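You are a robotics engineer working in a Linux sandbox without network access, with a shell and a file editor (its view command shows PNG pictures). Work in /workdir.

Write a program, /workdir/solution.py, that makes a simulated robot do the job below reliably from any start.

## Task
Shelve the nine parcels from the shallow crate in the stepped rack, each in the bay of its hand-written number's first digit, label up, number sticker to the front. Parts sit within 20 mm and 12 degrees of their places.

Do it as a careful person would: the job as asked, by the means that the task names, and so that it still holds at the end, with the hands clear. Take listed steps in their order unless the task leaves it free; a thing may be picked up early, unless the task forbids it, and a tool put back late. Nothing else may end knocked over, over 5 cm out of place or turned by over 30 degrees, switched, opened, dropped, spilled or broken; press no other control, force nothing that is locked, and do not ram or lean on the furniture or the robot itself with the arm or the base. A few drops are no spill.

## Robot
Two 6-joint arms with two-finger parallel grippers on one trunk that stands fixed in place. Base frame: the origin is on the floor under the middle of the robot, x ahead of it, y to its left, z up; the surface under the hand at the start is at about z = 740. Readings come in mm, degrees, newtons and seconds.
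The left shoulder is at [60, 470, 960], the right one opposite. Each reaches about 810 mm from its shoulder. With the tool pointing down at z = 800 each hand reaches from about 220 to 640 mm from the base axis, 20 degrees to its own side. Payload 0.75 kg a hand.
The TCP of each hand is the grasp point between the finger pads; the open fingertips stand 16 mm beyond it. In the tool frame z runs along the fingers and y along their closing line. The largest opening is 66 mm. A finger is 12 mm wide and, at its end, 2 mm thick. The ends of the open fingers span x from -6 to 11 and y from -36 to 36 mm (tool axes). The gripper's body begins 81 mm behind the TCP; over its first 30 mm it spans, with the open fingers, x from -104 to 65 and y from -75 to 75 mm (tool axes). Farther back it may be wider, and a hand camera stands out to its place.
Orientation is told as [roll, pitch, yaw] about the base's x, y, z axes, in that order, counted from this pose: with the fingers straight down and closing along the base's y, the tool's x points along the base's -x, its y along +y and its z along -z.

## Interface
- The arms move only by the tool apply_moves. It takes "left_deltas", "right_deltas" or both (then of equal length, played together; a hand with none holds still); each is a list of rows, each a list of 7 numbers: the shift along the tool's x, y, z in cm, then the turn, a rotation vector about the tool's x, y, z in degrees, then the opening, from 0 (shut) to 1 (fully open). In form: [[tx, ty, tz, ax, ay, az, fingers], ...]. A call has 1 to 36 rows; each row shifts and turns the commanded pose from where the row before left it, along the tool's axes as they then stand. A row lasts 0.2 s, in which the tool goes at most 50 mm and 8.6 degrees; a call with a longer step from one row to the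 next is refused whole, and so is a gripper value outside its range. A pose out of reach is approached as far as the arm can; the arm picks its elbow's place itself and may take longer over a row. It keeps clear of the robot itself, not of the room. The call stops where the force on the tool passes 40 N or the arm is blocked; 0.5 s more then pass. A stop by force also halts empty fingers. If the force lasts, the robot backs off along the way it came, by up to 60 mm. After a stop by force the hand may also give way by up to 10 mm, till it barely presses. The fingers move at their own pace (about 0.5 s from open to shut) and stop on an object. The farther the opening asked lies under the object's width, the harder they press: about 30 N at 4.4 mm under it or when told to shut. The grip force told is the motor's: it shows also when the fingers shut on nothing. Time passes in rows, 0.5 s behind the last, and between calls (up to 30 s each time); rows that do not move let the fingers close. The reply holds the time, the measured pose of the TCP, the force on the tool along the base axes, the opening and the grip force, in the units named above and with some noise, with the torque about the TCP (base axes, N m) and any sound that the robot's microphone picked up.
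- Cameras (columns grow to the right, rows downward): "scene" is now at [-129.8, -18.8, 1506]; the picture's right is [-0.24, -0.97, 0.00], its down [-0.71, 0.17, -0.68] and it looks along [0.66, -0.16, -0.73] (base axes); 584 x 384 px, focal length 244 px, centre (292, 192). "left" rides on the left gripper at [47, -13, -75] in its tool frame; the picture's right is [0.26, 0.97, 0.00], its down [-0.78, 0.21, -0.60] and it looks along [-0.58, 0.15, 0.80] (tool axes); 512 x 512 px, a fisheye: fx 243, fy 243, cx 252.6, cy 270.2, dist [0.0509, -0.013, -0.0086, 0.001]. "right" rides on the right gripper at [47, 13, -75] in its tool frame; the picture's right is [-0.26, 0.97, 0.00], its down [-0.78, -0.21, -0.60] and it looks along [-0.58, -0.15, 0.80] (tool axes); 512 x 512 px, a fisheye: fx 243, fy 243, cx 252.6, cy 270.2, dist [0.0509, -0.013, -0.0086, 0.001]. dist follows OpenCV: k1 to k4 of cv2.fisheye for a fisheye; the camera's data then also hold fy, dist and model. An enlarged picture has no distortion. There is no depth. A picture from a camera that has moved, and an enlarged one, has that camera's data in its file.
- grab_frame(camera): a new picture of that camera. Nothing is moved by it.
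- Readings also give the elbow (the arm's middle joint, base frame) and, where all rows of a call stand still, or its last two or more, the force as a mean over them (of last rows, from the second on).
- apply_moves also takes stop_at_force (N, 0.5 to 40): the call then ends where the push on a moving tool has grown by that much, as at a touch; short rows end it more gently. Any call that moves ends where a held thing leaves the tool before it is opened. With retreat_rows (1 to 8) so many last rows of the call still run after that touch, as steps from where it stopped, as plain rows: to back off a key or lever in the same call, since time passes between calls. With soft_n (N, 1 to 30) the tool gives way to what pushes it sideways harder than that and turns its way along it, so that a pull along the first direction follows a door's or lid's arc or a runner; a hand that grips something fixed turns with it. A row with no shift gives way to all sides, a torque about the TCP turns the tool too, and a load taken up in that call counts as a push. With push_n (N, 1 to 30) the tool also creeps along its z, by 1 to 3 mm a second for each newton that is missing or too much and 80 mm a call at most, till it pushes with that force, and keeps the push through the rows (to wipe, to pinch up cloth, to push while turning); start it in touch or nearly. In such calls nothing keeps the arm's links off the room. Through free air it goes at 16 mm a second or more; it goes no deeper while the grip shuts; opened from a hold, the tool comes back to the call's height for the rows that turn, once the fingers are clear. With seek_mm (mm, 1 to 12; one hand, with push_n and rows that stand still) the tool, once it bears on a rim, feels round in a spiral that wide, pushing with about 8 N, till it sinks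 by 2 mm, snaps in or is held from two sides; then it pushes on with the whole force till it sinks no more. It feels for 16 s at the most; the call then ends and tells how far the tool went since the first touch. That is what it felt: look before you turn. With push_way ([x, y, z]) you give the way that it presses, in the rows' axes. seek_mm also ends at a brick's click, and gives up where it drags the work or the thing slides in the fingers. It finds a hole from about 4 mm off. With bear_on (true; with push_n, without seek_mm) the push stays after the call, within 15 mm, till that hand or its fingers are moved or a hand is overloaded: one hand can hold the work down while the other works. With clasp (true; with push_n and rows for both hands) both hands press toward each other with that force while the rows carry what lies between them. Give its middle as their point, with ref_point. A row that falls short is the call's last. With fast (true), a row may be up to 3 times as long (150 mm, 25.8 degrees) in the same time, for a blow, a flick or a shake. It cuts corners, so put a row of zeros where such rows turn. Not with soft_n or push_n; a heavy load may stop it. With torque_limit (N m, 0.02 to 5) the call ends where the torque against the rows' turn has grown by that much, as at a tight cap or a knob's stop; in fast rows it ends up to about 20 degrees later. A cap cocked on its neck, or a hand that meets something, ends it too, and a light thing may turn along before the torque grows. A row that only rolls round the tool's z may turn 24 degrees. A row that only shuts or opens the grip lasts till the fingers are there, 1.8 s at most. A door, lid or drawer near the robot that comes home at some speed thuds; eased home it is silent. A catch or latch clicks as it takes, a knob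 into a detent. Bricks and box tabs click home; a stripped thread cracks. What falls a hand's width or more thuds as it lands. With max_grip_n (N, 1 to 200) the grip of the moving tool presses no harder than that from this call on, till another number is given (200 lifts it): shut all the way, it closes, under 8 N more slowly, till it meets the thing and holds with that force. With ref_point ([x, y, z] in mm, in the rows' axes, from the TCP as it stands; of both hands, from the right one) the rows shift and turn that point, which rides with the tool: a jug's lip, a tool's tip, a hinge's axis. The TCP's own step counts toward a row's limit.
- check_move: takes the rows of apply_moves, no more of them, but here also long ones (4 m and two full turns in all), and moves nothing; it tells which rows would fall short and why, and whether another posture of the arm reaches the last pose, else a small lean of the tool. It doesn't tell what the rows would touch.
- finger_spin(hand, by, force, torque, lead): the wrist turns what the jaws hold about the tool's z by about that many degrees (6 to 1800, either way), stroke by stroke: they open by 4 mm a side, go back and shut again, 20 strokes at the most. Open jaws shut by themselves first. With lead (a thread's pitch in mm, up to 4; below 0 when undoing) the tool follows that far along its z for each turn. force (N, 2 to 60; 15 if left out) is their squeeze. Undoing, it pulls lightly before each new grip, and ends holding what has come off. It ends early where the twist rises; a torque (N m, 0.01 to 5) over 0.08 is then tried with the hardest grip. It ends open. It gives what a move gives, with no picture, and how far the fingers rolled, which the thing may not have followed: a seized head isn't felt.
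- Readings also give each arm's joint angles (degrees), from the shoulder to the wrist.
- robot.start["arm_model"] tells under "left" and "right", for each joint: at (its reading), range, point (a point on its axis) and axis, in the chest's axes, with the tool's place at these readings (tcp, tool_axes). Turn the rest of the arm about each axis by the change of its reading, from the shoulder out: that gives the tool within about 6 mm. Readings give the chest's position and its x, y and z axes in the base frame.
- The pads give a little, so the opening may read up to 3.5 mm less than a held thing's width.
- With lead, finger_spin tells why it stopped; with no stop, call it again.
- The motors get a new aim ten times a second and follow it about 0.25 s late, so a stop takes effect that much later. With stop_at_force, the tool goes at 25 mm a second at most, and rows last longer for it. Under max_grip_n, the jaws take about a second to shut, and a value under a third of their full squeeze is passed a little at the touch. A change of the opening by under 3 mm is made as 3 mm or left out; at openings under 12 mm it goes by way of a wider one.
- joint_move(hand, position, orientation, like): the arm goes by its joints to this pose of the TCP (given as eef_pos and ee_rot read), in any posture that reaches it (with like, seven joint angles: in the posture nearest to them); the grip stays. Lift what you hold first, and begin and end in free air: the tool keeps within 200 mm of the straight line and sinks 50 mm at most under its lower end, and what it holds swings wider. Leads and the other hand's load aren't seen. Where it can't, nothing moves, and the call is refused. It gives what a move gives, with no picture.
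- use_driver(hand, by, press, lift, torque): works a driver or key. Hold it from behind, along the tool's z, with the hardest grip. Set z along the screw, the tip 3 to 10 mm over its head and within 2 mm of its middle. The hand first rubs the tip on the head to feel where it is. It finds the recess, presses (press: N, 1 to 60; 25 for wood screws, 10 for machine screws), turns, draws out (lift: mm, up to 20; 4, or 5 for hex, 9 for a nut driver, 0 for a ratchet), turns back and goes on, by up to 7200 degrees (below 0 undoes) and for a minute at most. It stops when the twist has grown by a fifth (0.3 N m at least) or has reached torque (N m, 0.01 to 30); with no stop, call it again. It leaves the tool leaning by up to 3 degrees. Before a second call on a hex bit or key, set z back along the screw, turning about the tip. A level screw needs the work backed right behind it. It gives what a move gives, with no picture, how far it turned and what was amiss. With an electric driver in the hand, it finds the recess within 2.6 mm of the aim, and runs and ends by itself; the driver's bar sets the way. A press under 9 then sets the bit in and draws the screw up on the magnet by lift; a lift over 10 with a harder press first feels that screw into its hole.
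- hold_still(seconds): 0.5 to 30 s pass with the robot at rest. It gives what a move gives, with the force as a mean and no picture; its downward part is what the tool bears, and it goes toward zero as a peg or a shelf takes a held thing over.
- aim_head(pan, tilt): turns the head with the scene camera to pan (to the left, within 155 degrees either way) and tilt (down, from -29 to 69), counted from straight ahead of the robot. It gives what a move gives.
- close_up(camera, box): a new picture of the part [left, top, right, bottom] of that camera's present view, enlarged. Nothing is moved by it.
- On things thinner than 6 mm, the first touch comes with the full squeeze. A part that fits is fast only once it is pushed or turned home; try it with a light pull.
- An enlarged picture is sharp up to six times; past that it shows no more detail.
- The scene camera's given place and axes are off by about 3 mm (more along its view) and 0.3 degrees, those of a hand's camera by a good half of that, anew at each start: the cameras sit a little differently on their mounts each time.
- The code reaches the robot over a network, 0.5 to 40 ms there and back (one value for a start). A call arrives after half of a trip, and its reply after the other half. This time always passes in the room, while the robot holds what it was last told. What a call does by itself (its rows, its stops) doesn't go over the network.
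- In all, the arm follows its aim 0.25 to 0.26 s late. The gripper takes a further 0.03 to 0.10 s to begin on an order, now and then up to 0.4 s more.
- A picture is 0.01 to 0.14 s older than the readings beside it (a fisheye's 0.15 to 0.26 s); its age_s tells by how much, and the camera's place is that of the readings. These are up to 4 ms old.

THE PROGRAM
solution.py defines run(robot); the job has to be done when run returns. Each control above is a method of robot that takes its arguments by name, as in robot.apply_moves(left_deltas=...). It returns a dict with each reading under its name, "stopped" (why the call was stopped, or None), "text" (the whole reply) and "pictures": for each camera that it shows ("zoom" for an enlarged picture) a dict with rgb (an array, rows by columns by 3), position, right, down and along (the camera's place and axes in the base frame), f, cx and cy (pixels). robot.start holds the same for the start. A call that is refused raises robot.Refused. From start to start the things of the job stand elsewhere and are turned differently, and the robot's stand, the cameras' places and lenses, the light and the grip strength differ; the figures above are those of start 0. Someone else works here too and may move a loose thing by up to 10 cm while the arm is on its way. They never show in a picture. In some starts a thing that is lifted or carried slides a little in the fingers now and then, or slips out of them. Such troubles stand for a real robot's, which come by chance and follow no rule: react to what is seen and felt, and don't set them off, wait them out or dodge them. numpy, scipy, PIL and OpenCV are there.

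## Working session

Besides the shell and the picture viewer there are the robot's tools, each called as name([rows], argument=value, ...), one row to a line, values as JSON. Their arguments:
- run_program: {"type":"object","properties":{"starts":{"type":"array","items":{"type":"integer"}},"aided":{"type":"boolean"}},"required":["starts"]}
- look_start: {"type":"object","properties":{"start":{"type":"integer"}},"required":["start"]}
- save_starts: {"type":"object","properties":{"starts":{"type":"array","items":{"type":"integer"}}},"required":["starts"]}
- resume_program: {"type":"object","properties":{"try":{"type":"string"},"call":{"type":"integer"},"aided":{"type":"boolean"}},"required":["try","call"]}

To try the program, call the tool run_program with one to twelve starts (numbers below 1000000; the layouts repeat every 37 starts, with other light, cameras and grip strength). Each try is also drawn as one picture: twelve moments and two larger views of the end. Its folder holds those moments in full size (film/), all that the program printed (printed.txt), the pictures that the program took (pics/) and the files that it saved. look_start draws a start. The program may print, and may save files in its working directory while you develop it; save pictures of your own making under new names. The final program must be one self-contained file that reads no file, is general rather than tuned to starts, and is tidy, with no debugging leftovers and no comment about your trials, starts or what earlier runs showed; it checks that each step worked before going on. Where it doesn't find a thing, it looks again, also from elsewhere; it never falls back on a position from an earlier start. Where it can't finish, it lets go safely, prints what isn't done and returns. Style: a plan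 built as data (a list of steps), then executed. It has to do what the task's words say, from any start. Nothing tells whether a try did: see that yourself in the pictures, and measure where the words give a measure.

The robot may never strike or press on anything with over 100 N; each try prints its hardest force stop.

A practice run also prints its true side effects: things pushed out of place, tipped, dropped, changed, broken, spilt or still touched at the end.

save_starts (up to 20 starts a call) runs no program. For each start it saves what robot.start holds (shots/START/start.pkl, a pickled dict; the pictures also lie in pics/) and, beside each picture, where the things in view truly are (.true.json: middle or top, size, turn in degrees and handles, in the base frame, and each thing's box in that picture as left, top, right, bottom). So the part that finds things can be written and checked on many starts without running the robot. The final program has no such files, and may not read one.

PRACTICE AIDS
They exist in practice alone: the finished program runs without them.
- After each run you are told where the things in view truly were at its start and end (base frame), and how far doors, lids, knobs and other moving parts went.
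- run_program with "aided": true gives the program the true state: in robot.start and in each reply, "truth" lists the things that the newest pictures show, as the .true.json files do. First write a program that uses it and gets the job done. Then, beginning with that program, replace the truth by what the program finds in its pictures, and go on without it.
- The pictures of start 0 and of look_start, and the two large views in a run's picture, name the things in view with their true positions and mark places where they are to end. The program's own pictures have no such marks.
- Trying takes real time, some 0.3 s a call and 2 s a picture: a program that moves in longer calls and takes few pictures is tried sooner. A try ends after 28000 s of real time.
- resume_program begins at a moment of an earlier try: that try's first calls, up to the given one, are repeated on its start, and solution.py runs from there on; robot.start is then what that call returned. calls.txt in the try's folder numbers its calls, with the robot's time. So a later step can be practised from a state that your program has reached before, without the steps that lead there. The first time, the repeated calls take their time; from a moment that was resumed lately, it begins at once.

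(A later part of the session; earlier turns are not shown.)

```bash
cd /workdir && cat src/d_rack.py src/f_scene.py src/g_hold.py
```

```text
# ---------------------------------------------------------------- the rack

RACK_SIZE = np.array([271.0, 394.0, 205.0])
BAYS = 9
BAY_PITCH = 76.0
BAY_LENGTH = 128.0
DIVIDER_HEIGHT = 27.0
ENOUGH_EDGES = 30
STEPS = ({"bays": (1, 2, 3, 4, 5), "front": -134.3, "floor": 40.5, "plate": 28.4},
         {"bays": (6, 7, 8, 9), "front": 3.5, "floor": 106.5, "plate": 93.3})


def step_of(bay):
    return STEPS[0] if bay in STEPS[0]["bays"] else STEPS[1]


def bay_middle(bay):
    """Middle of a bay's floor in the rack's axes (x from its front to its back)."""
    step = step_of(bay)
    return np.array([step["front"] + 2 + BAY_LENGTH / 2, (np.mean(step["bays"]) - bay) * BAY_PITCH, step["floor"]])


def plate_corners():
    """The yellow number plates, one on the floor and one on the front of each bay."""
    square = np.array([[-15, 25], [-15, -25], [15, -25], [15, 25]], float)
    plates = []
    for bay in range(1, BAYS + 1):
        step, y = step_of(bay), bay_middle(bay)[1]
        plates.append([[step["front"] + 30.3 + a, y + b, step["floor"]] for a, b in square])
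        plates.append([[step["front"], y + b, step["plate"] + a] for a, b in square])
    return np.array(plates)


PLATES = plate_corners()


def rack_steps(rack):
    return [rack.part((step["front"], RACK_SIZE[0] / 2), SPAN * RACK_SIZE[1] / 2, (0, step["floor"])) for step in STEPS]


def rack_parts(rack):
    """The rack as solid boxes, for keeping clear of it."""
    back = RACK_SIZE[0] / 2
    parts = [rack.part((back - 3, back), SPAN * RACK_SIZE[1] / 2, (0, RACK_SIZE[2])), *rack_steps(rack)]
    for step in STEPS:
        for k in range(len(step["bays"]) + 1):
            y = (k - len(step["bays"]) / 2) * BAY_PITCH
            parts.append(rack.part((step["front"], step["front"] + BAY_LENGTH + 4), (y - 5, y + 5),
                                   (step["floor"], step["floor"] + DIVIDER_HEIGHT)))
    return parts


def yellowness(rgb):
    c = rgb.astype(np.float32)
    red, green, blue = cv2.split(cv2.GaussianBlur(c, (0, 0), 0.8))
    return (np.minimum(red, green) - blue) / (np.maximum(red, green) + 8)


def plate_probes():
    """Points just inside and just outside the plates' rims."""
    middle = PLATES.mean(1, keepdims=True)
    sides = (PLATES + np.roll(PLATES, 1, axis=1)) / 2 - middle
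    inside = np.concatenate([middle + (PLATES - middle) * 0.7, middle + sides * 0.75], axis=1)
    return inside.reshape(-1, 3), (middle + sides * 1.3).reshape(-1, 3)


def plate_edges(view, yellow, rack, reach):
    """Pairs points on the plates' rims with the yellow edges within `reach` pixels of them."""
    plates = rack.world(PLATES)
    sides = (np.roll(plates, -1, axis=1) - plates)[:, :, None]
    points = plates[:, :, None] + sides * np.linspace(0.15, 0.85, 5)[:, None]
    pixels = view.project(points)
    along = unit(view.project(points + 0.01 * sides) - pixels)
    normals = np.stack([-along[..., 1], along[..., 0]], axis=-1)
    depth = ((pixels - view.project(plates.mean(1))[:, None, None]) * normals).sum(-1, keepdims=True)
    normals = normals * np.sign(depth)
    facing = np.cross(sides[:, 0, 0], sides[:, 1, 0])
    open_to_view = (unit(facing) * unit(view.position - plates.mean(1))).sum(-1) > 0.15
    offsets = np.arange(-reach - 2, reach + 2.1, 0.5)
    profile = view.sample(yellow, pixels[..., None, :] + normals[..., None, :] * offsets[:, None])
    drop = np.nan_to_num(profile[..., :-8] - profile[..., 8:]) * (profile[..., :-8] > 0.5)
    peak = drop.max(-1, keepdims=True)
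    near = np.abs(np.arange(drop.shape[-1]) - drop.argmax(-1)[..., None]) < 7
    weight = np.maximum(drop - 0.6 * peak, 0) * near
    shift = (weight * offsets[4:-4]).sum(-1) / (weight.sum(-1) + 1e-9)
    good = (peak[..., 0] > 0.33) & (np.abs(shift) < reach - 0.7) & (np.abs(depth[..., 0]) > 2.5)
    good &= open_to_view[:, None, None]
    return rack.local(points[good]), (pixels + normals * shift[..., None])[good], normals[good]


def fit_plates(yellow, setting, guess, prior, reaches):
    """Fit parameters so that the plates meet their edges; `setting` maps them to (view, rack).

    Returns the parameters, the information that the edges give on them, and the number of edges met.
    """
    whiten = np.linalg.cholesky(np.linalg.inv(prior)).T
    x = np.array(guess, float)
    for reach in reaches:
        view, rack = setting(x)
        points, pixels, normals = plate_edges(view, yellow, rack, reach)

        def misses(values):
            view, rack = setting(values)
            return ((view.project(rack.world(points)) - pixels) * normals).sum(-1)

        for _ in range(3):
            miss = misses(x)
            jacobian = np.array([misses(x + 0.01 * step) - miss for step in np.eye(len(x))]).T / 0.01
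            weighted = jacobian.T / (1 + (miss / (reach / 4)) ** 2) / 4
            information = weighted @ jacobian
            x = x - np.linalg.solve(information + whiten.T @ whiten, weighted @ miss + whiten.T @ whiten @ x)
    return x, information, int((np.abs(misses(x)) < 1.3).sum())


def plate_mask(yellow, blur):
    return cv2.GaussianBlur(np.clip((yellow - 0.35) / 0.25, 0, 1), (0, 0), blur)


def spot_rack(view):
    """Rough place of the rack anywhere on the table."""
    _, outside = plate_probes()
    spots = lattice(np.arange(250, 660, 10), np.arange(-700, 700, 10), [TABLE_Z])
    return Box(*best_place(view, plate_mask(yellowness(view.rgb), 1.0), PLATES.mean(1), outside[::2], spots,
                           range(-24, 25, 6)), RACK_SIZE)


def fit_rack(view, rough):
    """Exact place of the rack in an enlarged picture, or None."""
    yellow = yellowness(view.rgb)
    inside, outside = plate_probes()
    spots = rough.foot + lattice(np.arange(-96, 97, 6), np.arange(-96, 97, 6), [0])
    foot, heading = best_place(view, plate_mask(yellow, 2.0), inside[::2], outside, spots,
                               rough.heading + np.arange(-12, 13, 2))

    def setting(x):
        return view, Box(foot + [x[0], x[1], 0], heading + x[2], RACK_SIZE)

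    x, _, count = fit_plates(yellow, setting, np.zeros(3), np.diag([20.0, 20.0, 5.0]) ** 2, (7, 5, 3, 3))
    return setting(x)[1] if count >= 40 else None


def sight_rack(arm, view, rack):
    """Correct the arm's error model from a picture of the plates; returns the number of edges met."""
    pivot, doubt = arm.pose()[0], arm.doubt()
    yellow = yellowness(view.rgb)

    def setting(x):
        return view.moved(pivot, x[:3], turn(x[3:])), rack

    guesses, reaches = [np.zeros(6)], (6, 4, 3)
    if np.trace(doubt[3:, 3:]) > 1.5 ** 2:
        turns = best_turns(view, pivot, plate_mask(yellow, 2.5), *(rack.world(points) for points in plate_probes()))
        guesses, reaches = [np.r_[0, 0, 0, spin] for spin in turns[:4]], (9, 7, 5, 3, 3)
    x, information, count = max((fit_plates(yellow, setting, guess, doubt, reaches) for guess in guesses),
                                key=lambda fit: fit[2])
    if count >= ENOUGH_EDGES:
        arm.learn(x, information)
    return count


# ---------------------------------------------------------------- what is known of the room

DECK = Box(np.array([DECK_EDGE - 250, 0, DECK_Z - 20]), 0.0, np.array([500.0, 1200.0, 20.0]))
RELAY_SPOT = np.array([DECK_EDGE - 95, 0.0, DECK_Z])
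PLACE_TOLERANCE = 16.0
TURN_TOLERANCE = 8.0


def area_around(point):
    return Box(np.array([*point[:2], TABLE_Z]), 0.0, np.array([400.0, 520.0, 150.0]))


@dataclass
class Scene:
    rack: Box = None
    crate: Box = None
    parcels: dict = field(default_factory=dict)

    def loose(self):
        return [number for number, parcel in self.parcels.items() if not (parcel.shelved or parcel.lost)]

    def lost(self):
        return [number for number, parcel in self.parcels.items() if parcel.lost]

    def on_deck(self):
        return [number for number in self.loose() if DECK.distance(self.parcels[number].box.foot) < 15]

    def likely_spots(self):
        return self.crate.foot, self.rack.foot, RELAY_SPOT + [60, 0, 0]

    def in_bay(self, number):
        """Where a parcel belongs."""
        return Box(self.rack.world(bay_middle(number)), self.rack.heading, self.parcels[number].box.size)

    def sits_right(self, number, box):
        bay = self.in_bay(number)
        return (np.linalg.norm(box.foot - bay.foot) < PLACE_TOLERANCE
                and abs(wrap(box.heading - bay.heading)) < TURN_TOLERANCE)

    def settled(self, box, eye):
        """A box slid along the line of sight from an eye till it stands on the rack, deck, crate or table."""
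        half, floor = CRATE_SIZE[:2] / 2, (0, CRATE_FLOOR - TABLE_Z)
        for support in (*rack_steps(self.rack)[::-1], DECK, self.crate.part(half[0] * SPAN, half[1] * SPAN, floor)):
            standing = at_level(box, eye, support.top[2])
            if support.distance(standing.foot) < 1:
                return standing
        return at_level(box, eye, TABLE_Z)

    def obstacles(self, without=()):
        boxes = [DECK, *(rack_parts(self.rack) if self.rack else []), *(crate_walls(self.crate) if self.crate else [])]
        return boxes + [parcel.box for number, parcel in self.parcels.items() if not (number in without or parcel.lost)]

    def highest_near(self, box, number):
        """Top of the highest thing around a box, leaving out one parcel and the rack's tall back."""
        near = [other for other in self.obstacles(without=[number]) if other.distance(box.skin()).min() < 70]
        return max([other.top[2] for other in near if other.size[2] < RACK_SIZE[2]], default=box.foot[2])

    def is_parcel(self, number, view, likeness, box):
        """Whether a match is good, and better than that of any other parcel at the same place."""
        return likeness > GOOD_LIKENESS and all(parcel.match(view, box, 8, (-3, 0, 3))[0] < likeness
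                                                for other, parcel in self.parcels.items() if other != number)

    def confirm(self, number, view):
        """A parcel's box, if a view shows it about where it was."""
        parcel = self.parcels[number]
        likeness, box = parcel.match(view, self.settled(parcel.box, view.position), 16, range(-6, 7, 2))
        return box if self.is_parcel(number, view, likeness, box) else None

    def update_around(self, number, view):
        """Take the places of a parcel's neighbours from a view."""
        for other in self.loose():
            parcel = self.parcels[other]
            if other != number and self.parcels[number].box.distance(parcel.box.skin()).min() < 50:
                parcel.box = self.confirm(other, view) or parcel.box

    def search(self, number, view, area):
        """A parcel's box, if a view shows it label up anywhere in an area."""
        parcel, matches = self.parcels[number], []
        rise = UP * parcel.box.size[2]
        for level in (CRATE_FLOOR, TABLE_Z + STEPS[0]["floor"], DECK_Z):
            for _, top, heading in search_top(view, top_picture(*parcel.sightings[0]), [*area.foot[:2], level] + rise,
                                              *area.size[:2] + 100):
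                box = self.settled(Box(top - rise, heading, parcel.box.size), view.position)
                matches.append(parcel.match(view, box, 8, (-4, -2, 0, 2, 4)))
        return next((box for likeness, box in sorted(matches, key=first, reverse=True)[:4]
                     if self.is_parcel(number, view, likeness, box)), None)

    def find_lost(self, sights):
        """Find the lost parcels in views of areas, first where they were and then anywhere."""
        def take(number, box):
            if box:
                parcel = self.parcels[number]
                parcel.box, parcel.lost, parcel.shelved = box, False, self.sits_right(number, box)

        for view, _ in sights:
            for number in self.lost():
                take(number, self.confirm(number, view))
        for view, area in sights:
            for number in self.lost():
                take(number, self.search(number, view, area))


# ---------------------------------------------------------------- a parcel in the hand

@dataclass
class Hold:
    """How a parcel sits in a hand: the TCP's place over the middle of its foot, and the fingers' lean."""
    side: str
    number: int
    backwards: bool
    ahead: float
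    up: float
    pitch: float

    def pose_for(self, box):
        """The hand's pose that puts the held parcel where this box is."""
        return Pose(box.foot, box.heading + 180 * self.backwards, self.pitch).shifted(self.ahead, 0, self.up)

    def in_tool(self, points):
        """From the parcel's axes to the tool's."""
        pose = self.pose_for(Box(np.zeros(3), 0.0, None))
        return (points - pose.position) @ pose.axes


class HoldWatch:
    """Follows a held parcel by the pattern that its top and near end showed to the hand camera at the grip."""

    def __init__(self, view, pose, hold, size):
        position, axes = pose
        self.view, self.first = view.moved(position, -position, axes.T), hold
        length, width, height = size
        across = np.arange(4 - width / 2, width / 2 - 3, 2.5)
        near = length / 2 if hold.backwards else -length / 2
        top = lattice(np.arange(3 - length / 2, length / 2 - 2, 2.5), across, [height])
        end = lattice([near], across, np.arange(3, height - 2, 2.5))
        points = np.vstack([top, end])
        normals = np.vstack([np.tile(UP, (len(top), 1)), np.tile([np.sign(near), 0, 0], (len(end), 1))])
        rays = self.view.position - hold.in_tool(points)
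        facing = (unit(rays) * (hold.in_tool(points + normals) - hold.in_tool(points))).sum(1)
        seen = (facing > 0.2) & (-unit(rays) @ self.view.axes[:, 2] > 0.6)
        self.points, self.weights = points[seen], facing[seen] / facing[seen].sum()

    def shades(self, rgb, blur, holds):
        """The pattern that a picture shows on the parcel, for each way it might be held."""
        grey = np.log(rgb.min(-1).astype(np.float32) + 10)
        image = cv2.GaussianBlur(grey, (0, 0), blur) - cv2.GaussianBlur(grey, (0, 0), 3 * blur)
        values = self.view.sample(image, self.view.project([hold.in_tool(self.points) for hold in holds]), 0.0)
        return unit((values - (values @ self.weights)[:, None]) * np.sqrt(self.weights))

    def find(self, rgb, hold):
        """How the parcel sits in a new picture: (likeness, hold)."""
        for blur, *changes in ((5, range(-15, 16, 3), range(-9, 34, 3), range(-24, 25, 6)),
                               (3, *[np.arange(-3, 3.1, 1.5)] * 2, range(-6, 7, 2)),
                               (1.5, *[np.arange(-1, 1.1, 0.5)] * 2, range(-2, 3))):
            changes = lattice(*changes)
            holds = [replace(hold, ahead=hold.ahead + ahead, up=hold.up + up, pitch=hold.pitch + pitch)
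                     for ahead, up, pitch in changes]
            likeness = self.shades(rgb, blur, holds) @ self.shades(self.view.rgb, blur, [self.first])[0]
            best = np.argmax(likeness - 0.001 * np.linalg.norm(changes, axis=1))
            hold = holds[best]
        return float(likeness[best]), hold
```

```bash
cd /workdir && cat src/e_parcels.py src/e_reading.py | cut -c1-200; cat dev/hook.py; cat dev/ev.py
```

```text
# ---------------------------------------------------------------- the crate and the parcels

CRATE_SIZE = np.array([308.0, 428.0, 58.0])
CRATE_RIM = np.array([306.0, 422.0, 58.0])
CRATE_FLOOR = TABLE_Z + 5
CRATE_WALL = 10.0
USUAL_PARCEL = np.array([108.0, 52.0, 68.0])
LABEL_SIZE = np.array([78.0, 39.0])
TOP_PATCH = np.array([160.0, 90.0])
PRINT_PATCH = np.array([84.0, 44.0])
GOOD_LIKENESS = 0.55


@dataclass
class Parcel:
    """The box heads away from the number sticker; a sighting is a view with the box as it stood in it."""
    box: Box
    sightings: list
    height_doubt: float = 15.0
    tries: list = field(default_factory=list)
    missed_grips: int = 0
    shelved: bool = False
    lost: bool = False

    def reframe(self, ahead, left, swing):
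        """Take another middle and heading on the same parcel."""
        self.box = self.box.moved(ahead, left, swing)
        self.sightings = [(view, box.moved(ahead, left, swing)) for view, box in self.sightings]

    def note(self, view):
        """Keep a view as a sighting if it shows the parcel where it is thought to be."""
        likeness, box = match_top(view, top_picture(*self.sightings[0]), self.box, 8, (-2, 0, 2))
        if likeness > GOOD_LIKENESS:
            self.sightings.append((view, box))

    def match(self, view, box, reach, swings=(0,)):
        """Where near a box a view shows this parcel: (likeness, box)."""
        return max((match_top(view, top_picture(*self.sightings[k]), box, reach, swings) for k in (0, -1)), key=first)

    def locate(self, view, reach):
        """Like `match` near the present box, with the level of the top taken from the size of its print."""
        likeness, box = self.match(view, self.box, reach, range(-12, 13, 4))
        for step in (6.0, 2.0):
            likeness, box = max((self.match(view, at_level(box, view.position, box.foot[2] + rise), 3,
                                            (-step / 4, 0, step / 4)) for rise in step * np.arange(-2, 3)), key=first)
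        return likeness, box


def crate_walls(crate):
    (x, y), height = CRATE_SIZE[:2] / 2, (0, CRATE_SIZE[2])
    return [wall for sign in SPAN for wall in (crate.part((sign * x, sign * (x - CRATE_WALL)), (-y, y), height),
                                               crate.part((-x, x), (sign * y, sign * (y - CRATE_WALL)), height))]


def find_crate(view, middle, reach, headings, step=2):
    """The place near a middle at which the crate's dark rim, at the back and sides, stands out best from the table."""
    spots = [*middle[:2], TABLE_Z] + lattice(*[np.arange(-reach, reach + 1, step)] * 2, [0])
    grey = cv2.GaussianBlur(view.rgb.max(-1).astype(np.float32), (0, 0), 1.0)
    dark = -np.log(np.clip(grey / np.percentile(grey, 70), 0.3, 1)) - 2 * yellowness(view.rgb)
    run = np.linspace(-0.9, 0.9, 11)
    sides = np.vstack([lattice([1], run, [0]), lattice(run, SPAN, [0])])
    rim, outward = (sides / 2 + UP) * CRATE_RIM, 3 * np.trunc(sides)
    return Box(*best_place(view, dark, rim - outward, rim + outward, spots, headings), CRATE_SIZE)


def refind_crate(view, crate):
    rough = find_crate(view, crate.foot, 108, crate.heading + np.arange(-30, 31, 2), step=6)
    return find_crate(view, rough.foot, 10, rough.heading + np.arange(-2, 3))


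def without_print(grey, radius):
    disc = cv2.getStructuringElement(cv2.MORPH_ELLIPSE, (2 * radius + 1,) * 2)
    return cv2.morphologyEx(grey, cv2.MORPH_CLOSE, disc).astype(np.float32)


def whiteness(picture, radius):
    """How white a picture is with the print on it filled in, and that print."""
    blue = cv2.GaussianBlur(picture.min(-1), (0, 0), 0.7)
    filled = without_print(blue, radius)
    return filled, filled - blue


def find_labels(view, middle, length, width):
    """Boxes of the usual size under the printed labels that lie near a level patch, the most label-like first."""
    white, ink = whiteness(view.flatten(view.rgb, middle, 0, length, width, 1.0), 3)
    found = []
    for level in np.percentile(white, 98) * np.arange(0.3, 0.8, 0.07):
        printed = cv2.dilate((ink > 0.27 * level).astype(np.uint8), np.ones((9, 9), np.uint8))
        mask = cv2.morphologyEx(printed * (white > level), cv2.MORPH_CLOSE, np.ones((5, 5)))
        mask = cv2.morphologyEx(mask, cv2.MORPH_OPEN, np.ones((9, 9)))
        for outline in cv2.findContours(mask, cv2.RETR_EXTERNAL, cv2.CHAIN_APPROX_NONE)[0]:
            (column, row), (across, along), angle = cv2.minAreaRect(outline)
            if across > along:
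                across, along, angle = along, across, angle + 90
            if 24 < across < 56 and 48 < along < 105:
                inside = cv2.fillPoly(np.zeros_like(mask), [outline], 1) > 0
                misfit = np.linalg.norm([along, across] / LABEL_SIZE - 1)
                strength = ink[inside].sum() * min(inside.sum() / (across * along), 1) / (1 + 8 * misfit ** 2)
                top = middle + [length / 2 - row - 0.5, width / 2 - column - 0.5, 0]
                found.append((strength, Box(top - UP * USUAL_PARCEL[2], wrap(-angle, 180), USUAL_PARCEL.copy())))
    labels = []
    for _, box in sorted(found, key=first, reverse=True):
        if all(other.distance(box.top) > 12 for other in labels):
            labels.append(box)
    return labels


def huddled(labels):
    """Those labels that lie near enough to the middle of the likeliest ones to share a crate with them."""
    if not labels:
        return []
    middle = np.median([box.top for box in labels[:BAYS]], axis=0)
    return [box for box in labels if np.linalg.norm(box.top - middle) < CRATE_SIZE[1] / 2 + 20]


def top_picture(view, box, step=0.5):
    return view.flatten(view.rgb, box.top, box.heading, *TOP_PATCH, step)


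def shrink(picture):
    return cv2.resize(picture, None, fx=0.5, fy=0.5, interpolation=cv2.INTER_AREA)


def print_pattern(picture):
    """The print in a picture of 1 mm to the pixel, without the light and shade across it."""
    grey = picture.astype(np.float32).mean(-1)
    return cv2.GaussianBlur(grey, (0, 0), 0.9) - cv2.GaussianBlur(grey, (0, 0), 7)


def peak_of(scores):
    """Place of the highest score, to a fraction of an entry."""
    place = np.array(np.unravel_index(scores.argmax(), scores.shape))
    padded, fine = np.pad(scores, 1, mode="edge"), []
    for axis in np.eye(scores.ndim, dtype=int):
        before, here, after = (padded[tuple(place + 1 + k * axis)] for k in (-1, 0, 1))
        fine.append((before - after) / min(2 * (before + after - 2 * here), -1e-9))
    return place + fine


def match_top(view, top, box, reach, swings=(0,)):
    """Where near a box a picture of a parcel's top fits best: (likeness, box)."""
    margin = ((TOP_PATCH - PRINT_PATCH) / 2).astype(int)
    pattern = print_pattern(shrink(top))[margin[0]:-margin[0], margin[1]:-margin[1]]
    found = []
    for swing in swings:
        flat = shrink(view.flatten(view.rgb, box.top, box.heading + swing, *(PRINT_PATCH + 2 * reach + 24), 0.5))
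        scores = cv2.matchTemplate(print_pattern(flat)[12:-12, 12:-12], pattern, cv2.TM_CCOEFF_NORMED)
        found.append((float(scores.max()), box.moved(0, 0, swing).moved(*(reach - peak_of(scores)), 0)))
    return max(found, key=first)


def search_top(view, top, middle, length, width):
    """The likeliest places on a level patch for a picture of a parcel's top: (likeness, middle, heading)."""
    flat = shrink(print_pattern(view.flatten(view.rgb, middle, 0, length, width, 1.0)))
    margin = ((TOP_PATCH - PRINT_PATCH) / 2).astype(int)
    pattern = shrink(print_pattern(shrink(top))[margin[0]:-margin[0], margin[1]:-margin[1]])
    layers = np.pad(np.dstack([pattern - pattern.mean(), np.ones_like(pattern)]), ((3, 3), (13, 13), (0, 0)))
    found = []
    for heading in range(-180, 180, 6):
        turned, mask = cv2.split(cv2.warpAffine(layers, cv2.getRotationMatrix2D((23.5, 23.5), heading, 1), (48, 48)))
        energy = np.maximum(cv2.matchTemplate(flat * flat, mask, cv2.TM_CCORR), 0) + 4 * mask.sum()
        scores = cv2.matchTemplate(flat, turned, cv2.TM_CCORR) / np.sqrt(energy * (turned ** 2).sum())
        row, column = 2 * (peak_of(scores) + 24)
        found.append((float(scores.max()), middle + [length / 2 - row, width / 2 - column, 0], heading))
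    return sorted(found, key=first, reverse=True)[:3]


def raised(box, eye, rise):
    """A box made taller, its top kept on the line of sight from an eye."""
    shift = (box.top - eye) * rise / (box.top - eye)[2]
    return Box(box.foot + shift * [1, 1, 0], box.heading, box.size + UP * rise)


def at_level(box, eye, level):
    """A box with its foot at another level, its top kept on the line of sight from an eye."""
    return replace(box, foot=box.foot + (box.top - eye) * (level - box.foot[2]) / (box.top - eye)[2])


def sight_labels(arm, parcels):
    """From a hand's picture of labels first seen from the head, learn the arm's errors and the parcels' heights.

    Returns the number of labels that agree.
    """
    view, pivot, doubt = arm.look(), arm.pose()[0], arm.doubt()
    x = np.zeros(6 + len(parcels))
    whiten = np.linalg.cholesky(np.linalg.inv(block_diag(doubt, *[p.height_doubt ** 2 for p in parcels]))).T
    if np.trace(doubt[3:, 3:]) > 1.5 ** 2:
        white = cv2.GaussianBlur(whiteness(view.rgb, 2)[0], (0, 0), 2.5)
        probes = lattice((-22, 0, 22), (-10, 10), [0]), lattice((-30, 0, 30), (-38, 38), [0])
        x[3:6] = best_turns(view, pivot, white, *(np.vstack([p.box.world(points + UP * p.box.size[2]) for p in parcels])
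                                                  for points in probes))[0]
    heads = [parcel.sightings[0][0] for parcel in parcels]

    def setting(x):
        boxes = [raised(parcel.box, head.position, rise) for parcel, head, rise in zip(parcels, heads, x[6:])]
        return view.moved(pivot, x[:3], turn(x[3:6])), boxes

    def misses(x):
        moved, boxes = setting(x)
        return ((moved.project([box.top for box in boxes]) - pixels) * trust[:, None]).ravel()

    for reach in (32, 14, 8):
        moved, boxes = setting(x)
        matches = [match_top(moved, top_picture(head, box), box, reach) for head, box in zip(heads, boxes)]
        pixels = moved.project([box.top for _, box in matches])
        trust = np.array([0.8 * (likeness > 0.5) for likeness, _ in matches])
        fit = least_squares(lambda x: np.r_[misses(x), whiten @ x], x, loss="soft_l1", x_scale="jac")
        x = fit.x
    agreeing = (np.abs(misses(x)).reshape(-1, 2).max(1) < 2.5) & (trust > 0)
    if agreeing.sum() >= 4:
        spread = np.linalg.inv(fit.jac.T @ fit.jac)
        arm.learn(x[:6], np.linalg.inv(spread[:6, :6]) - np.linalg.inv(doubt))
        moved, boxes = setting(x)
        for parcel, head, box, variance in zip(parcels, heads, boxes, np.diag(spread)[6:]):
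            parcel.box, parcel.height_doubt = box, max(np.sqrt(variance), 1.5)
            parcel.sightings[0] = head, box
            parcel.note(moved)
    return int(agreeing.sum())


def square_up(parcel):
    """Fit the parcel's box to the edges of its top, which alone keep their place from sighting to sighting."""
    shades = []
    for sighting in parcel.sightings:
        red = without_print(shrink(top_picture(*sighting))[..., 0], 2)
        cardboard = np.percentile(red[38:-38, 23:-23], 15)
        shades.append(np.log(np.clip(red, 0.2 * cardboard + 1, 1.3 * cardboard + 2)))
    middle, fits = (TOP_PATCH - 1) / 2, []
    for swing in range(-14, 15):
        rotation = cv2.getRotationMatrix2D(tuple(middle[::-1]), -swing, 1.0)
        turned = np.array([cv2.warpAffine(shade, rotation, shade.shape[::-1]) for shade in shades])
        score, edges = 0.0, []
        for axis, span, (nearest, farthest), weight in ((1, 17, (42, 66), 1.0), (2, 45, (20, 31), 2.0)):
            slope = np.gradient(turned, axis=axis).swapaxes(axis, 2)
            across = np.abs(np.arange(slope.shape[1]) - middle[2 - axis]) < span
            offsets = middle[axis - 1] - np.arange(slope.shape[2])
            for sign in (1, -1):
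                profile = np.clip(sign * slope[:, across], 0, 0.12).mean((0, 1))
                profile *= (nearest < sign * offsets) & (sign * offsets < farthest)
                score += weight * profile.max()
                edges.append(middle[axis - 1] - peak_of(profile)[0])
        fits.append((score, swing, edges))
    _, swing, (back, front, left, right) = max(fits)
    parcel.reframe(0, 0, swing)
    parcel.reframe((back + front) / 2, (left + right) / 2, 0)
    parcel.box = replace(parcel.box, size=np.array([back - front, left - right, parcel.box.size[2]]))


# ---------------------------------------------------------------- reading the labels

# Pen strokes of the digits, as points "xy" on a grid of 10 by 10.
DIGIT_STROKES = (
    (0, "40 11 03 06 18 49 78 96 93 81 40"),
    (1, "50 59"), (1, "23 70 79"),
    (2, "02 21 50 81 83 55 27 09 99"),
    (3, "11 40 71 82 63 34 75 96 88 49 08"), (3, "10 90 44 85 97 78 49 08"),
    (4, "30 05 06 96|72 79"), (4, "70 06 96|70 79"),
    (5, "90 20 14 53 84 96 88 49 08"), (5, "90 21 14 65 87 68 39 08"),
    (6, "70 41 13 06 18 49 88 96 75 44 15"), (6, "81 50 21 04 07 29 69 97 95 64 34 06"),
    (7, "00 90 55 39"), (7, "00 90 39|25 85"),
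    (8, "50 11 13 44 86 88 49 08 06 44 83 81 50"),
    (9, "92 70 30 02 14 45 84 92 96 78 49 18"), (9, "91 50 11 03 25 64 92|91 79"))
READING_STEP = 0.25


def glyph_features(ink):
    """Where in a glyph, cut out tightly, the edges run which way."""
    height, width = ink.shape
    spare = max(height // 2 - width, 0) // 2
    small = cv2.resize(np.pad(ink, ((0, 0), (spare, spare))), (22, 30), interpolation=cv2.INTER_AREA)
    down, across = np.gradient(cv2.GaussianBlur(np.pad(small, 5).astype(np.float32), (0, 0), 1.0))
    direction, strength = np.degrees(np.arctan2(down, across)), np.hypot(down, across)
    maps = [cv2.GaussianBlur(strength * np.maximum(1 - np.abs(wrap(direction - way)) / 45, 0), (0, 0), 2.5)[2::4, 2::4]
            for way in range(0, 360, 45)]
    return unit(np.sqrt(np.ravel(maps)))


def digit_patterns():
    """Features of every digit, drawn with several slants and pens."""
    digits, features = [], []
    for (digit, strokes), slant, pen in product(DIGIT_STROKES, (0, 0.12, 0.25), (9, 16)):
        sheet = np.zeros((140, 140), np.uint8)
        for stroke in strokes.split("|"):
            x, y = np.array([[int(point[0]), int(point[1])] for point in stroke.split()]).T
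            cv2.polylines(sheet, [np.int32(np.c_[40 + 5.5 * x - 10 * slant * y, 20 + 10 * y])], False, 1, pen)
        left, top, width, height = cv2.boundingRect(sheet)
        digits.append(digit)
        features.append(glyph_features(sheet[top:top + height, left:left + width].astype(np.float32)))
    return np.array(digits), np.array(features)


PATTERN_DIGITS, PATTERN_FEATURES = digit_patterns()


def label_ink(view, box):
    """How dark the print is, from 0 to 1, on the white of a label."""
    picture = view.flatten(view.rgb, box.top, box.heading, 96, 52, READING_STEP)
    grey = cv2.GaussianBlur(picture[..., :2].mean(-1, dtype=np.float32), (0, 0), 0.8)
    white = whiteness(picture, 12)[0]
    ink = ((white > 0.55 * np.percentile(white, 85)) * (1 - grey / (without_print(grey, 12) + 1)))[:, 20:-20]
    return np.clip(ink / (np.percentile(ink, 98) + 1e-3), 0, 1)


def upside_down(parcel):
    """A long bar code runs down the right edge of a label whose foot is at the sticker's end."""
    ink = np.median([label_ink(*sighting) for sighting in parcel.sightings], axis=0).astype(np.float32)
    strips = cv2.blur(ink, (10, 100)).max(0)
    return strips[:50].max() > strips[-50:].max()


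def first_digit(view, box):
    """Likeness of the hand-written number's first glyph to the digits 0 to 9; zeros where none is found."""
    ink = label_ink(view, box)
    ink = ink[len(ink) // 2 - 16:]
    best = np.zeros(10)
    for level in (0.4, 0.55, 0.7):
        _, parts, stats, _ = cv2.connectedComponentsWithStats((ink > level).astype(np.uint8))
        left, top, width, height = stats[:, :4].T * READING_STEP
        tall = np.flatnonzero((6 < height) & (height < 15) & (top > 0) & (top < 27) & (left > 0))
        if len(tall) < 2:
            continue
        part = tall[left[tall].argmin()]
        if width[part] < height[part] and left[part] < 15:
            x, y, w, h = stats[part, :4]
            glyph = (ink * cv2.dilate((parts == part).astype(np.uint8), np.ones((3, 3))))[y:y + h, x:x + w]
            likeness = PATTERN_FEATURES @ glyph_features(glyph)
            scores = np.array([likeness[PATTERN_DIGITS == digit].max() for digit in range(10)])
            best = max(best, scores, key=np.max)
    return best


def assign_numbers(parcels):
    """The first digits of the parcels, all different, and by how much the next best assignment falls behind."""
    votes = np.zeros((len(parcels), BAYS))
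    for row, parcel in zip(votes, parcels):
        for sighting in parcel.sightings:
            scores = first_digit(*sighting)[1:]
            row += np.exp((scores - scores.max()) / 0.02) * np.clip((scores.max() - 0.86) / 0.07, 0, 1)
    rows, columns = linear_sum_assignment(votes, maximize=True)
    rivals = []
    for row, column in zip(rows, columns):
        barred = votes.copy()
        barred[row, column] = -1e3
        rivals.append(barred[linear_sum_assignment(barred, maximize=True)].sum())
    return [int(column) + 1 for column in columns], votes[rows, columns].sum() - max(rivals)


import pickle, copy, time
np.set_printoptions(suppress=True,linewidth=200,precision=1)
NUM={61:1,77:2,57:3,69:4,65:5,81:6,73:7,59:8,55:9}
def tbox(t): return Box(np.array([*t['centre'][:2],t['centre'][2]-t['size'][2]/2],float),t['yaw']+90,np.array(t['size'],float)[[1,0,2]])
LOG=[]; TRACE=open('trace.txt','w'); JOB=None; TRUE={}
def T(*a): print(*a,file=TRACE); TRACE.flush()
_call=Link.call; _init=Job.__init__; _execute=Job.execute; _follow=Arm.follow
def init(self,robot):
    global JOB
    _init(self,robot); JOB=self; LOG.append(('start',{},dict(robot.start),None))
def traced(self,control,**k):
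    r=_call(self,control,**k)
    extra=None
    if r.get('pictures'):
        extra=copy.deepcopy(dict(errors={s:(a.errors,a.covariance) for s,a in JOB.arms.items()},hold=JOB.hold and {a:b for a,b in vars(JOB.hold).items() if not isinstance(b,(View,np.ndarray))},boxes={n:vars(p.box) for n,p in JOB.scene.parcels.items()},rack=JOB.scene.rack and vars(JOB.scene.rack),step=getattr(JOB,'now',None) and vars(JOB.now)))
    LOG.append((control,k,dict(r),extra)); n=len(LOG)-1
    if control=='apply_moves':
        side='left' if 'left_deltas' in k else 'right'; rows=k[side+'_deltas']; a=JOB.arms[side]; P=a.as_pose()
        T(n,r['clock'],side,len(rows),{x:y for x,y in k.items() if 'deltas' not in x} or '',P.position,round(P.heading,1),round(P.pitch,1),'F',r[side+'_force'],'gap',r[side+'_finger_gap'],r[side+'_grip_force'],r['stopped'] or '')
        extra=[l for l in r['text'].split('\n') if not any(l.startswith(x) for x in('clock','left_','right_','chest','head','stopped in')) and 'allow a turn' not in l]
        if extra: T('   TEXT',extra)
    else: T(n,control,k)
    if r.get('pictures'):
        for t in r.get('truth') or []:
            key=NUM.get(int(t['size'][2])) if t['name']=='small parcel' else t['name'] if 'parcel' in t['name'] else None
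            if key is None: continue
            now=np.array([*t['centre'],t['yaw'],t['tilt']])
            if key in TRUE and np.abs(now-TRUE[key]).max()>2.5:
                T('      TRUTH' if key==getattr(JOB.now,'number',None) else '   TRUTH-OTHER',key,TRUE[key],'->',now)
            TRUE[key]=now
        if JOB.hold and JOB.hold.number in TRUE and r.get('truth') and k.get('camera')==JOB.hold.side:
            p,a=JOB.arms[JOB.hold.side].pose(); size=JOB.scene.parcels[JOB.hold.number].box.size
            T('      HELD true-think',(TRUE[JOB.hold.number][:3]-(p+a@JOB.hold.in_tool(UP*size[2]/2)))@about_z(JOB.arms[JOB.hold.side].as_pose().heading),'tilt',TRUE[JOB.hold.number][4])
    return r
def execute(self,steps):
    for s in steps: T('--',*[v for v in vars(s).values()]); self.now=s; _execute(self,[s])
def follow(self,poses,**k):
    r=_follow(self,poses,**k)
    if poses:
        p,a=self.pose(); T('        miss',((p-poses[-1][0])@about_z(self.as_pose().heading)),turn_of(a@poses[-1][1].T),(self.lag()/(self.slack(p,a)+1e-9)))
    return r
Link.call=traced; Job.__init__=init; Job.execute=execute; Arm.follow=follow
def spy(name,show=lambda r,*a: r):
    f=globals()[name]
    def g(*a,**k):
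        r=f(*a,**k); T('      '+name.upper(),show(r,*a)); return r
    globals()[name]=g
spy('fit_fingers',lambda r,w,room:(round(float(r[0]),1),round(float(r[1]),1),room)); spy('sight_rack'); spy('sight_labels'); spy('assign_numbers')
spy('make_plan',lambda r,*a:[(s.side[0],s.action,s.number,s.backwards,s.pitch) for s in r if s.action=='pick'])
_locate=Parcel.locate
def locate(self,view,reach):
    l,b=_locate(self,view,reach); T('      LOCATE',round(l,2),'shift',self.box.local(b.foot),round(wrap(b.heading-self.box.heading),1)); return l,b
Parcel.locate=locate
_find=HoldWatch.find
def find(self,rgb,hold):
    l,h=_find(self,rgb,hold); T('      SLID',round(l,2),np.array([h.ahead-self.first.ahead,h.up-self.first.up,h.pitch-self.first.pitch]),'grip',round(float(JOB.scene.parcels[h.number].box.size[2]-h.up),1)); return l,h
HoldWatch.find=find
spy('fit_rack',lambda r,v,rough: r and (r.foot-rough.foot,round(r.heading-rough.heading,1)))
spy('refind_crate',lambda r,v,c: (r.foot-c.foot,round(r.heading-c.heading,1)))
_again=Job.find_again
def again(self,step):
    _again(self,step); T('      AGAIN',{n:'lost' if p.lost else (self.scene.in_bay(n).local(p.box.foot)[:2].round().tolist() if p.shelved else p.box.foot.round().tolist()) for n,p in self.scene.parcels.items()})
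Job.find_again=again
_tinit=Trouble.__init__
def tinit(self,*a): T('   TROUBLE',*a); _tinit(self,*a)
Trouble.__init__=tinit
_upside=upside_down
def upside_down(parcel):
    ink = np.median([label_ink(*sighting) for sighting in parcel.sightings], axis=0).astype(np.float32)
    strips = cv2.blur(ink, (10, 100)).max(0); T('      BARS',round(float(strips[:50].max()),2),round(float(strips[-50:].max()),2),len(parcel.sightings),parcel.box.size)
    return _upside(parcel)
_drag=Job.drag
def drag(self,arm,number,left): T('      ROOMIER drag',left); _drag(self,arm,number,left)
Job.drag=drag
_pick=Job.pick
def pick(self,step):
    try: _pick(self,step)
    finally: T('      SQUINT',step.side,np.array(self.arms[step.side].off_centre))
Job.pick=pick
_exec2=Job.execute
def exec2(self,steps):
    try: _exec2(self,steps)
    except Trouble: raise
    except Exception:
        import traceback; T('   TROUBLE EXC',traceback.format_exc()); raise
Job.execute=exec2
_run=run
def run(robot):
    t0=time.process_time()
    try: _run(robot)
    finally:
        pickle.dump(LOG,open('log.pkl','wb')); T('cpu',time.process_time()-t0)
import sys,glob,re
for run in sys.argv[1:]:
  for d in sorted(glob.glob(f'/workdir/runs/{run}')):
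    print('=====',d); step=''; n=0; last=None; shown=None
    for l in open(d+'/trace.txt'):
        l=l.rstrip(); s=l.strip(); show=False
        if l.startswith('--'): step=' '.join(l.split()[1:6]); last=None
        m=re.match(r'(\d+) ',l)
        if m: n=m.group(1)
        if s.startswith('MAKE_PLAN'): print('PLAN',' '.join(f"{a}{b}{'b' if c=='True' else ''}@{p}" for a,b,c,p in re.findall(r"\('(\w)', 'pick', (\d), (\w+), (\d+)",s))); continue
        if s.startswith(('TROUBLE','TEXT','AGAIN','cpu','ASSIGN','ROOMIER','INJECT')): show=True
        if s.startswith('TRUTH-OTHER'):
            v=[float(x) for x in re.findall(r'-?\d+\.',s)]; show=max(abs(a-b) for a,b in zip(v[:5],v[5:]))>4.5
        if s.startswith('SLID'):
            v=[float(x) for x in re.findall(r'-?\d+\.\d*',s)]; show=v[0]<.6 or max(abs(x) for x in v[1:4])>2.6 and v[1:4]!=last; last=v[1:4]
        if s.startswith('LOCATE'):
            v=[float(x) for x in re.findall(r'-?\d+\.\d*',s)]; show=v[0]<.8 or max(abs(x) for x in v[1:4])>8
        if s.startswith('FIT_RACK') and step.startswith('shelve'):
            v=[float(x) for x in re.findall(r'-?\d+\.\d*',s)]; show=not v or max(abs(x) for x in v)>2.5
        if s.startswith('FIT_FINGERS'):
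            v=[float(x) for x in re.findall(r'-?\d+\.\d*',s)]; show=v[0]<64 or min(v[2:])<3; s=f'FINGERS {v}'
        if s.startswith('REFIND'):
            v=[float(x) for x in re.findall(r'-?\d+\.\d*',s)]; show=max(abs(x) for x in v)>6.5
        if show: print(f'{n:>4} {step:24}',s[:230])
```

```bash
cd /workdir && cat > /tmp/sr.py <<'E'
import glob,re,collections,numpy as np
res=collections.defaultdict(list)
for d in sorted(glob.glob('runs/02[456]_*')):
    step=None; cnt=None; pitch=None
    for l in open(d+'/trace.txt'):
        if l.startswith('--'):
            step=l.split()[1:]
            if step[0]=='pick': pitch=step[4]
        s=l.strip()
        if s.startswith('SIGHT_RACK') and step[0]=='shelve': cnt=int(s.split()[1])
        if s.startswith('LOCATE') and step[0]=='shelve':
            v=[float(x) for x in re.findall(r'-?\d+\.\d*',s)]
            res[int(step[2])].append((cnt,float(pitch),v[1],v[2],d[5:]))
for b in sorted(res):
    c=np.array([r[0] for r in res[b]]); x=np.array([r[2] for r in res[b]])
    print(b,len(c),'edges min/med',c.min(),np.median(c),'<30:',(c<30).sum(),'x med',np.median(x),x.min(),x.max(),[ (r[0],r[1],r[2],r[4]) for r in res[b] if r[0]<30])
E
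python /tmp/sr.py; ls runs | tail -8; ls runs/026_*225*/ | head -20
```

```text
1 30 edges min/med 5 15.0 <30: 24 x med 1.55 -1.0 4.4 [(11, 0.0, 1.4, '024_start200'), (8, 0.0, 1.5, '024_start201'), (14, 0.0, 0.5, '024_start202'), (16, 0.0, 1.9, '024_start203'), (14, 0.0, 0.8, '024_start204'), (16, 0.0, -1.0, '024_start205'), (15, 0.0, 0.7, '024_start206'), (17, 0.0, 3.4, '024_start207'), (14, 0.0, 4.1, '024_start208'), (29, 0.0, 3.8, '024_start209'), (7, 0.0, 2.9, '024_start210'), (13, 0.0, 1.1, '025_start212'), (25, 0.0, 1.0, '025_start213'), (15, 18.0, 2.4, '025_start216'), (13, 0.0, 1.8, '025_start217'), (5, 0.0, 1.5, '025_start218'), (11, 0.0, 0.9, '025_start219'), (12, 0.0, 1.7, '025_start220'), (12, 0.0, 4.1, '025_start222'), (13, 0.0, 1.6, '025_start223'), (12, 0.0, 2.8, '026_start220'), (15, 0.0, 0.2, '026_start224'), (23, 0.0, 2.5, '026_start225'), (29, 0.0, -0.6, '026_start227')]
2 30 edges min/med 9 23.0 <30: 22 x med 3.45 -1.0 6.5 [(18, 0.0, 3.7, '024_start200'), (10, 0.0, 1.7, '024_start201'), (19, 0.0, 0.5, '024_start202'), (17, 0.0, 6.5, '024_start205'), (16, 0.0, 6.1, '024_start206'), (23, 0.0, 6.1, '024_start209'), (25, 0.0, 0.6, '024_start211'), (20, 0.0, 2.0, '025_start213'), (27, 0.0, -1.0, '025_start214'), (24, 0.0, 1.5, '025_start215'), (27, 0.0, 3.5, '025_start216'), (9, 0.0, 6.5, '025_start217'), (10, 0.0, 3.6, '025_start218'), (22, 0.0, 4.7, '025_start220'), (24, 0.0, 2.3, '025_start221'), (12, 0.0, 5.5, '025_start222'), (21, 0.0, 2.0, '026_start220'), (21, 0.0, 4.9, '026_start222'), (10, 0.0, 5.7, '026_start224'), (14, 0.0, 1.2, '026_start225'), (23, 0.0, 4.4, '026_start226'), (24, 0.0, 4.3, '026_start227')]
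3 30 edges min/med 5 29.5 <30: 15 x med 3.6 0.3 10.3 [(21, 0.0, 3.7, '024_start205'), (27, 0.0, 2.0, '024_start209'), (25, 0.0, 1.7, '024_start210'), (28, 0.0, 5.3, '024_start211'), (21, 0.0, 5.2, '025_start213'), (25, 0.0, 5.7, '025_start214'), (25, 0.0, 1.3, '025_start215'), (5, 10.0, 5.1, '025_start217'), (25, 0.0, 5.3, '025_start221'), (28, 0.0, 3.5, '025_start222'), (29, 0.0, 1.8, '025_start223'), (20, 0.0, 5.0, '026_start222'), (19, 0.0, 4.9, '026_start224'), (15, 0.0, 0.8, '026_start225'), (28, 0.0, 4.6, '026_start227')]
4 30 edges min/med 0 4.5 <30: 30 x med 3.05 0.3 8.9 [(2, 0.0, 0.3, '024_start200'), (0, 0.0, 6.1, '024_start201'), (7, 0.0, 2.8, '024_start202'), (5, 0.0, 2.5, '024_start203'), (7, 0.0, 1.6, '024_start204'), (4, 0.0, 0.8, '024_start205'), (13, 0.0, 3.1, '024_start206'), (2, 0.0, 3.2, '024_start207'), (3, 0.0, 2.0, '024_start208'), (7, 0.0, 3.3, '024_start209'), (2, 0.0, 4.1, '024_start210'), (3, 0.0, 3.5, '024_start211'), (5, 0.0, 3.7, '025_start212'), (5, 0.0, 3.0, '025_start213'), (4, 0.0, 1.4, '025_start214'), (10, 0.0, 1.3, '025_start215'), (9, 0.0, 1.5, '025_start216'), (14, 0.0, 4.4, '025_start217'), (4, 0.0, 8.9, '025_start218'), (4, 0.0, 3.0, '025_start219'), (7, 0.0, 5.3, '025_start220'), (9, 0.0, 2.6, '025_start221'), (6, 0.0, 3.9, '025_start222'), (0, 0.0, 1.5, '025_start223'), (1, 0.0, 2.0, '026_start220'), (8, 0.0, 6.6, '026_start222'), (4, 0.0, 5.0, '026_start224'), (0, 0.0, 3.8, '026_start225'), (4, 0.0, 2.0, '026_start226'), (6, 0.0, 5.5, '026_start227')]
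5 29 edges min/med 0 7.0 <30: 29 x med 3.2 -0.3 10.1 [(4, 0.0, 1.2, '024_start200'), (9, 0.0, 2.5, '024_start201'), (4, 0.0, 10.1, '024_start202'), (10, 0.0, 3.4, '024_start203'), (6, 0.0, 3.2, '024_start204'), (3, 0.0, 2.1, '024_start205'), (14, 0.0, 6.5, '024_start206'), (9, 0.0, -0.3, '024_start207'), (3, 0.0, 0.4, '024_start208'), (6, 0.0, 1.7, '024_start209'), (2, 0.0, 4.2, '024_start210'), (7, 0.0, 3.8, '024_start211'), (10, 0.0, 1.1, '025_start212'), (7, 0.0, 1.0, '025_start213'), (7, 0.0, 1.7, '025_start214'), (25, 0.0, 3.7, '025_start215'), (9, 0.0, 4.3, '025_start216'), (16, 0.0, 1.0, '025_start217'), (27, 0.0, 1.7, '025_start218'), (10, 0.0, 5.1, '025_start219'), (16, 0.0, 1.4, '025_start221'), (2, 0.0, 6.8, '025_start222'), (0, 0.0, 2.3, '025_start223'), (3, 0.0, 5.6, '026_start220'), (5, 0.0, 3.2, '026_start222'), (7, 0.0, 7.5, '026_start224'), (24, 0.0, 5.4, '026_start225'), (4, 0.0, 2.9, '026_start226'), (5, 0.0, 7.3, '026_start227')]
6 30 edges min/med 4 25.0 <30: 22 x med 2.0 -1.3 6.2 [(15, 0.0, 1.3, '024_start201'), (20, 0.0, 3.2, '024_start202'), (25, 26.0, 1.4, '024_start203'), (27, 0.0, 0.1, '024_start204'), (25, 0.0, -1.3, '024_start205'), (28, 0.0, 2.6, '024_start206'), (26, 0.0, 4.8, '024_start207'), (19, 42.0, -0.6, '024_start208'), (14, 0.0, 3.1, '024_start210'), (26, 0.0, 1.4, '024_start211'), (4, 10.0, 0.4, '025_start212'), (22, 26.0, 2.5, '025_start213'), (6, 26.0, 2.4, '025_start216'), (21, 0.0, 3.0, '025_start217'), (19, 0.0, 1.9, '025_start218'), (25, 0.0, 2.3, '025_start219'), (25, 0.0, 2.1, '025_start222'), (19, 0.0, 1.2, '025_start223'), (27, 0.0, 2.3, '026_start220'), (25, 0.0, 6.2, '026_start222'), (17, 0.0, 2.2, '026_start224'), (4, 26.0, 2.2, '026_start225')]
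7 30 edges min/med 0 27.0 <30: 16 x med 1.65 -0.5 5.2 [(8, 0.0, -0.5, '024_start200'), (10, 0.0, -0.3, '024_start202'), (0, 10.0, 0.3, '024_start203'), (13, 0.0, -0.5, '024_start205'), (9, 0.0, 1.1, '024_start206'), (0, 26.0, 1.6, '024_start208'), (13, 0.0, 0.8, '024_start209'), (2, 10.0, 1.7, '025_start213'), (14, 0.0, 1.0, '025_start214'), (25, 0.0, 3.6, '025_start215'), (18, 10.0, 1.4, '025_start216'), (12, 0.0, 2.0, '025_start220'), (29, 0.0, 0.5, '025_start221'), (7, 0.0, 1.7, '026_start224'), (24, 10.0, 2.0, '026_start225'), (0, 0.0, 0.5, '026_start226')]
8 29 edges min/med 0 18.0 <30: 19 x med 2.2 -1.9 4.9 [(13, 0.0, 3.5, '024_start200'), (26, 18.0, 1.6, '024_start201'), (0, 0.0, 3.3, '024_start202'), (18, 0.0, -1.9, '024_start203'), (0, 0.0, 1.7, '024_start204'), (0, 0.0, 3.9, '024_start205'), (18, 10.0, 0.7, '024_start208'), (14, 0.0, 2.6, '024_start209'), (0, 0.0, 3.1, '025_start213'), (0, 10.0, 0.9, '025_start215'), (0, 0.0, 2.5, '025_start218'), (9, 0.0, 4.9, '025_start219'), (19, 0.0, 3.6, '025_start220'), (20, 0.0, 1.3, '025_start221'), (19, 0.0, 4.6, '026_start220'), (1, 0.0, 0.8, '026_start222'), (12, 0.0, 2.2, '026_start224'), (0, 0.0, 2.8, '026_start226'), (0, 0.0, 2.0, '026_start227')]
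9 30 edges min/med 2 37.5 <30: 10 x med 2.55 -1.4 8.8 [(27, 0.0, 2.6, '024_start201'), (2, 26.0, 2.1, '024_start210'), (20, 0.0, 2.0, '025_start217'), (20, 0.0, 6.3, '025_start218'), (20, 0.0, 5.3, '025_start219'), (9, 18.0, 1.0, '025_start222'), (23, 0.0, -0.2, '025_start223'), (10, 18.0, 3.8, '026_start222'), (18, 0.0, 1.2, '026_start225'), (23, 26.0, 0.5, '026_start226')]
025_start222
025_start223
026_start220
026_start222
026_start224
026_start225
026_start226
026_start227
calls.txt
film
film.png
log.pkl
pics
printed.txt
solution.py
trace.txt
```

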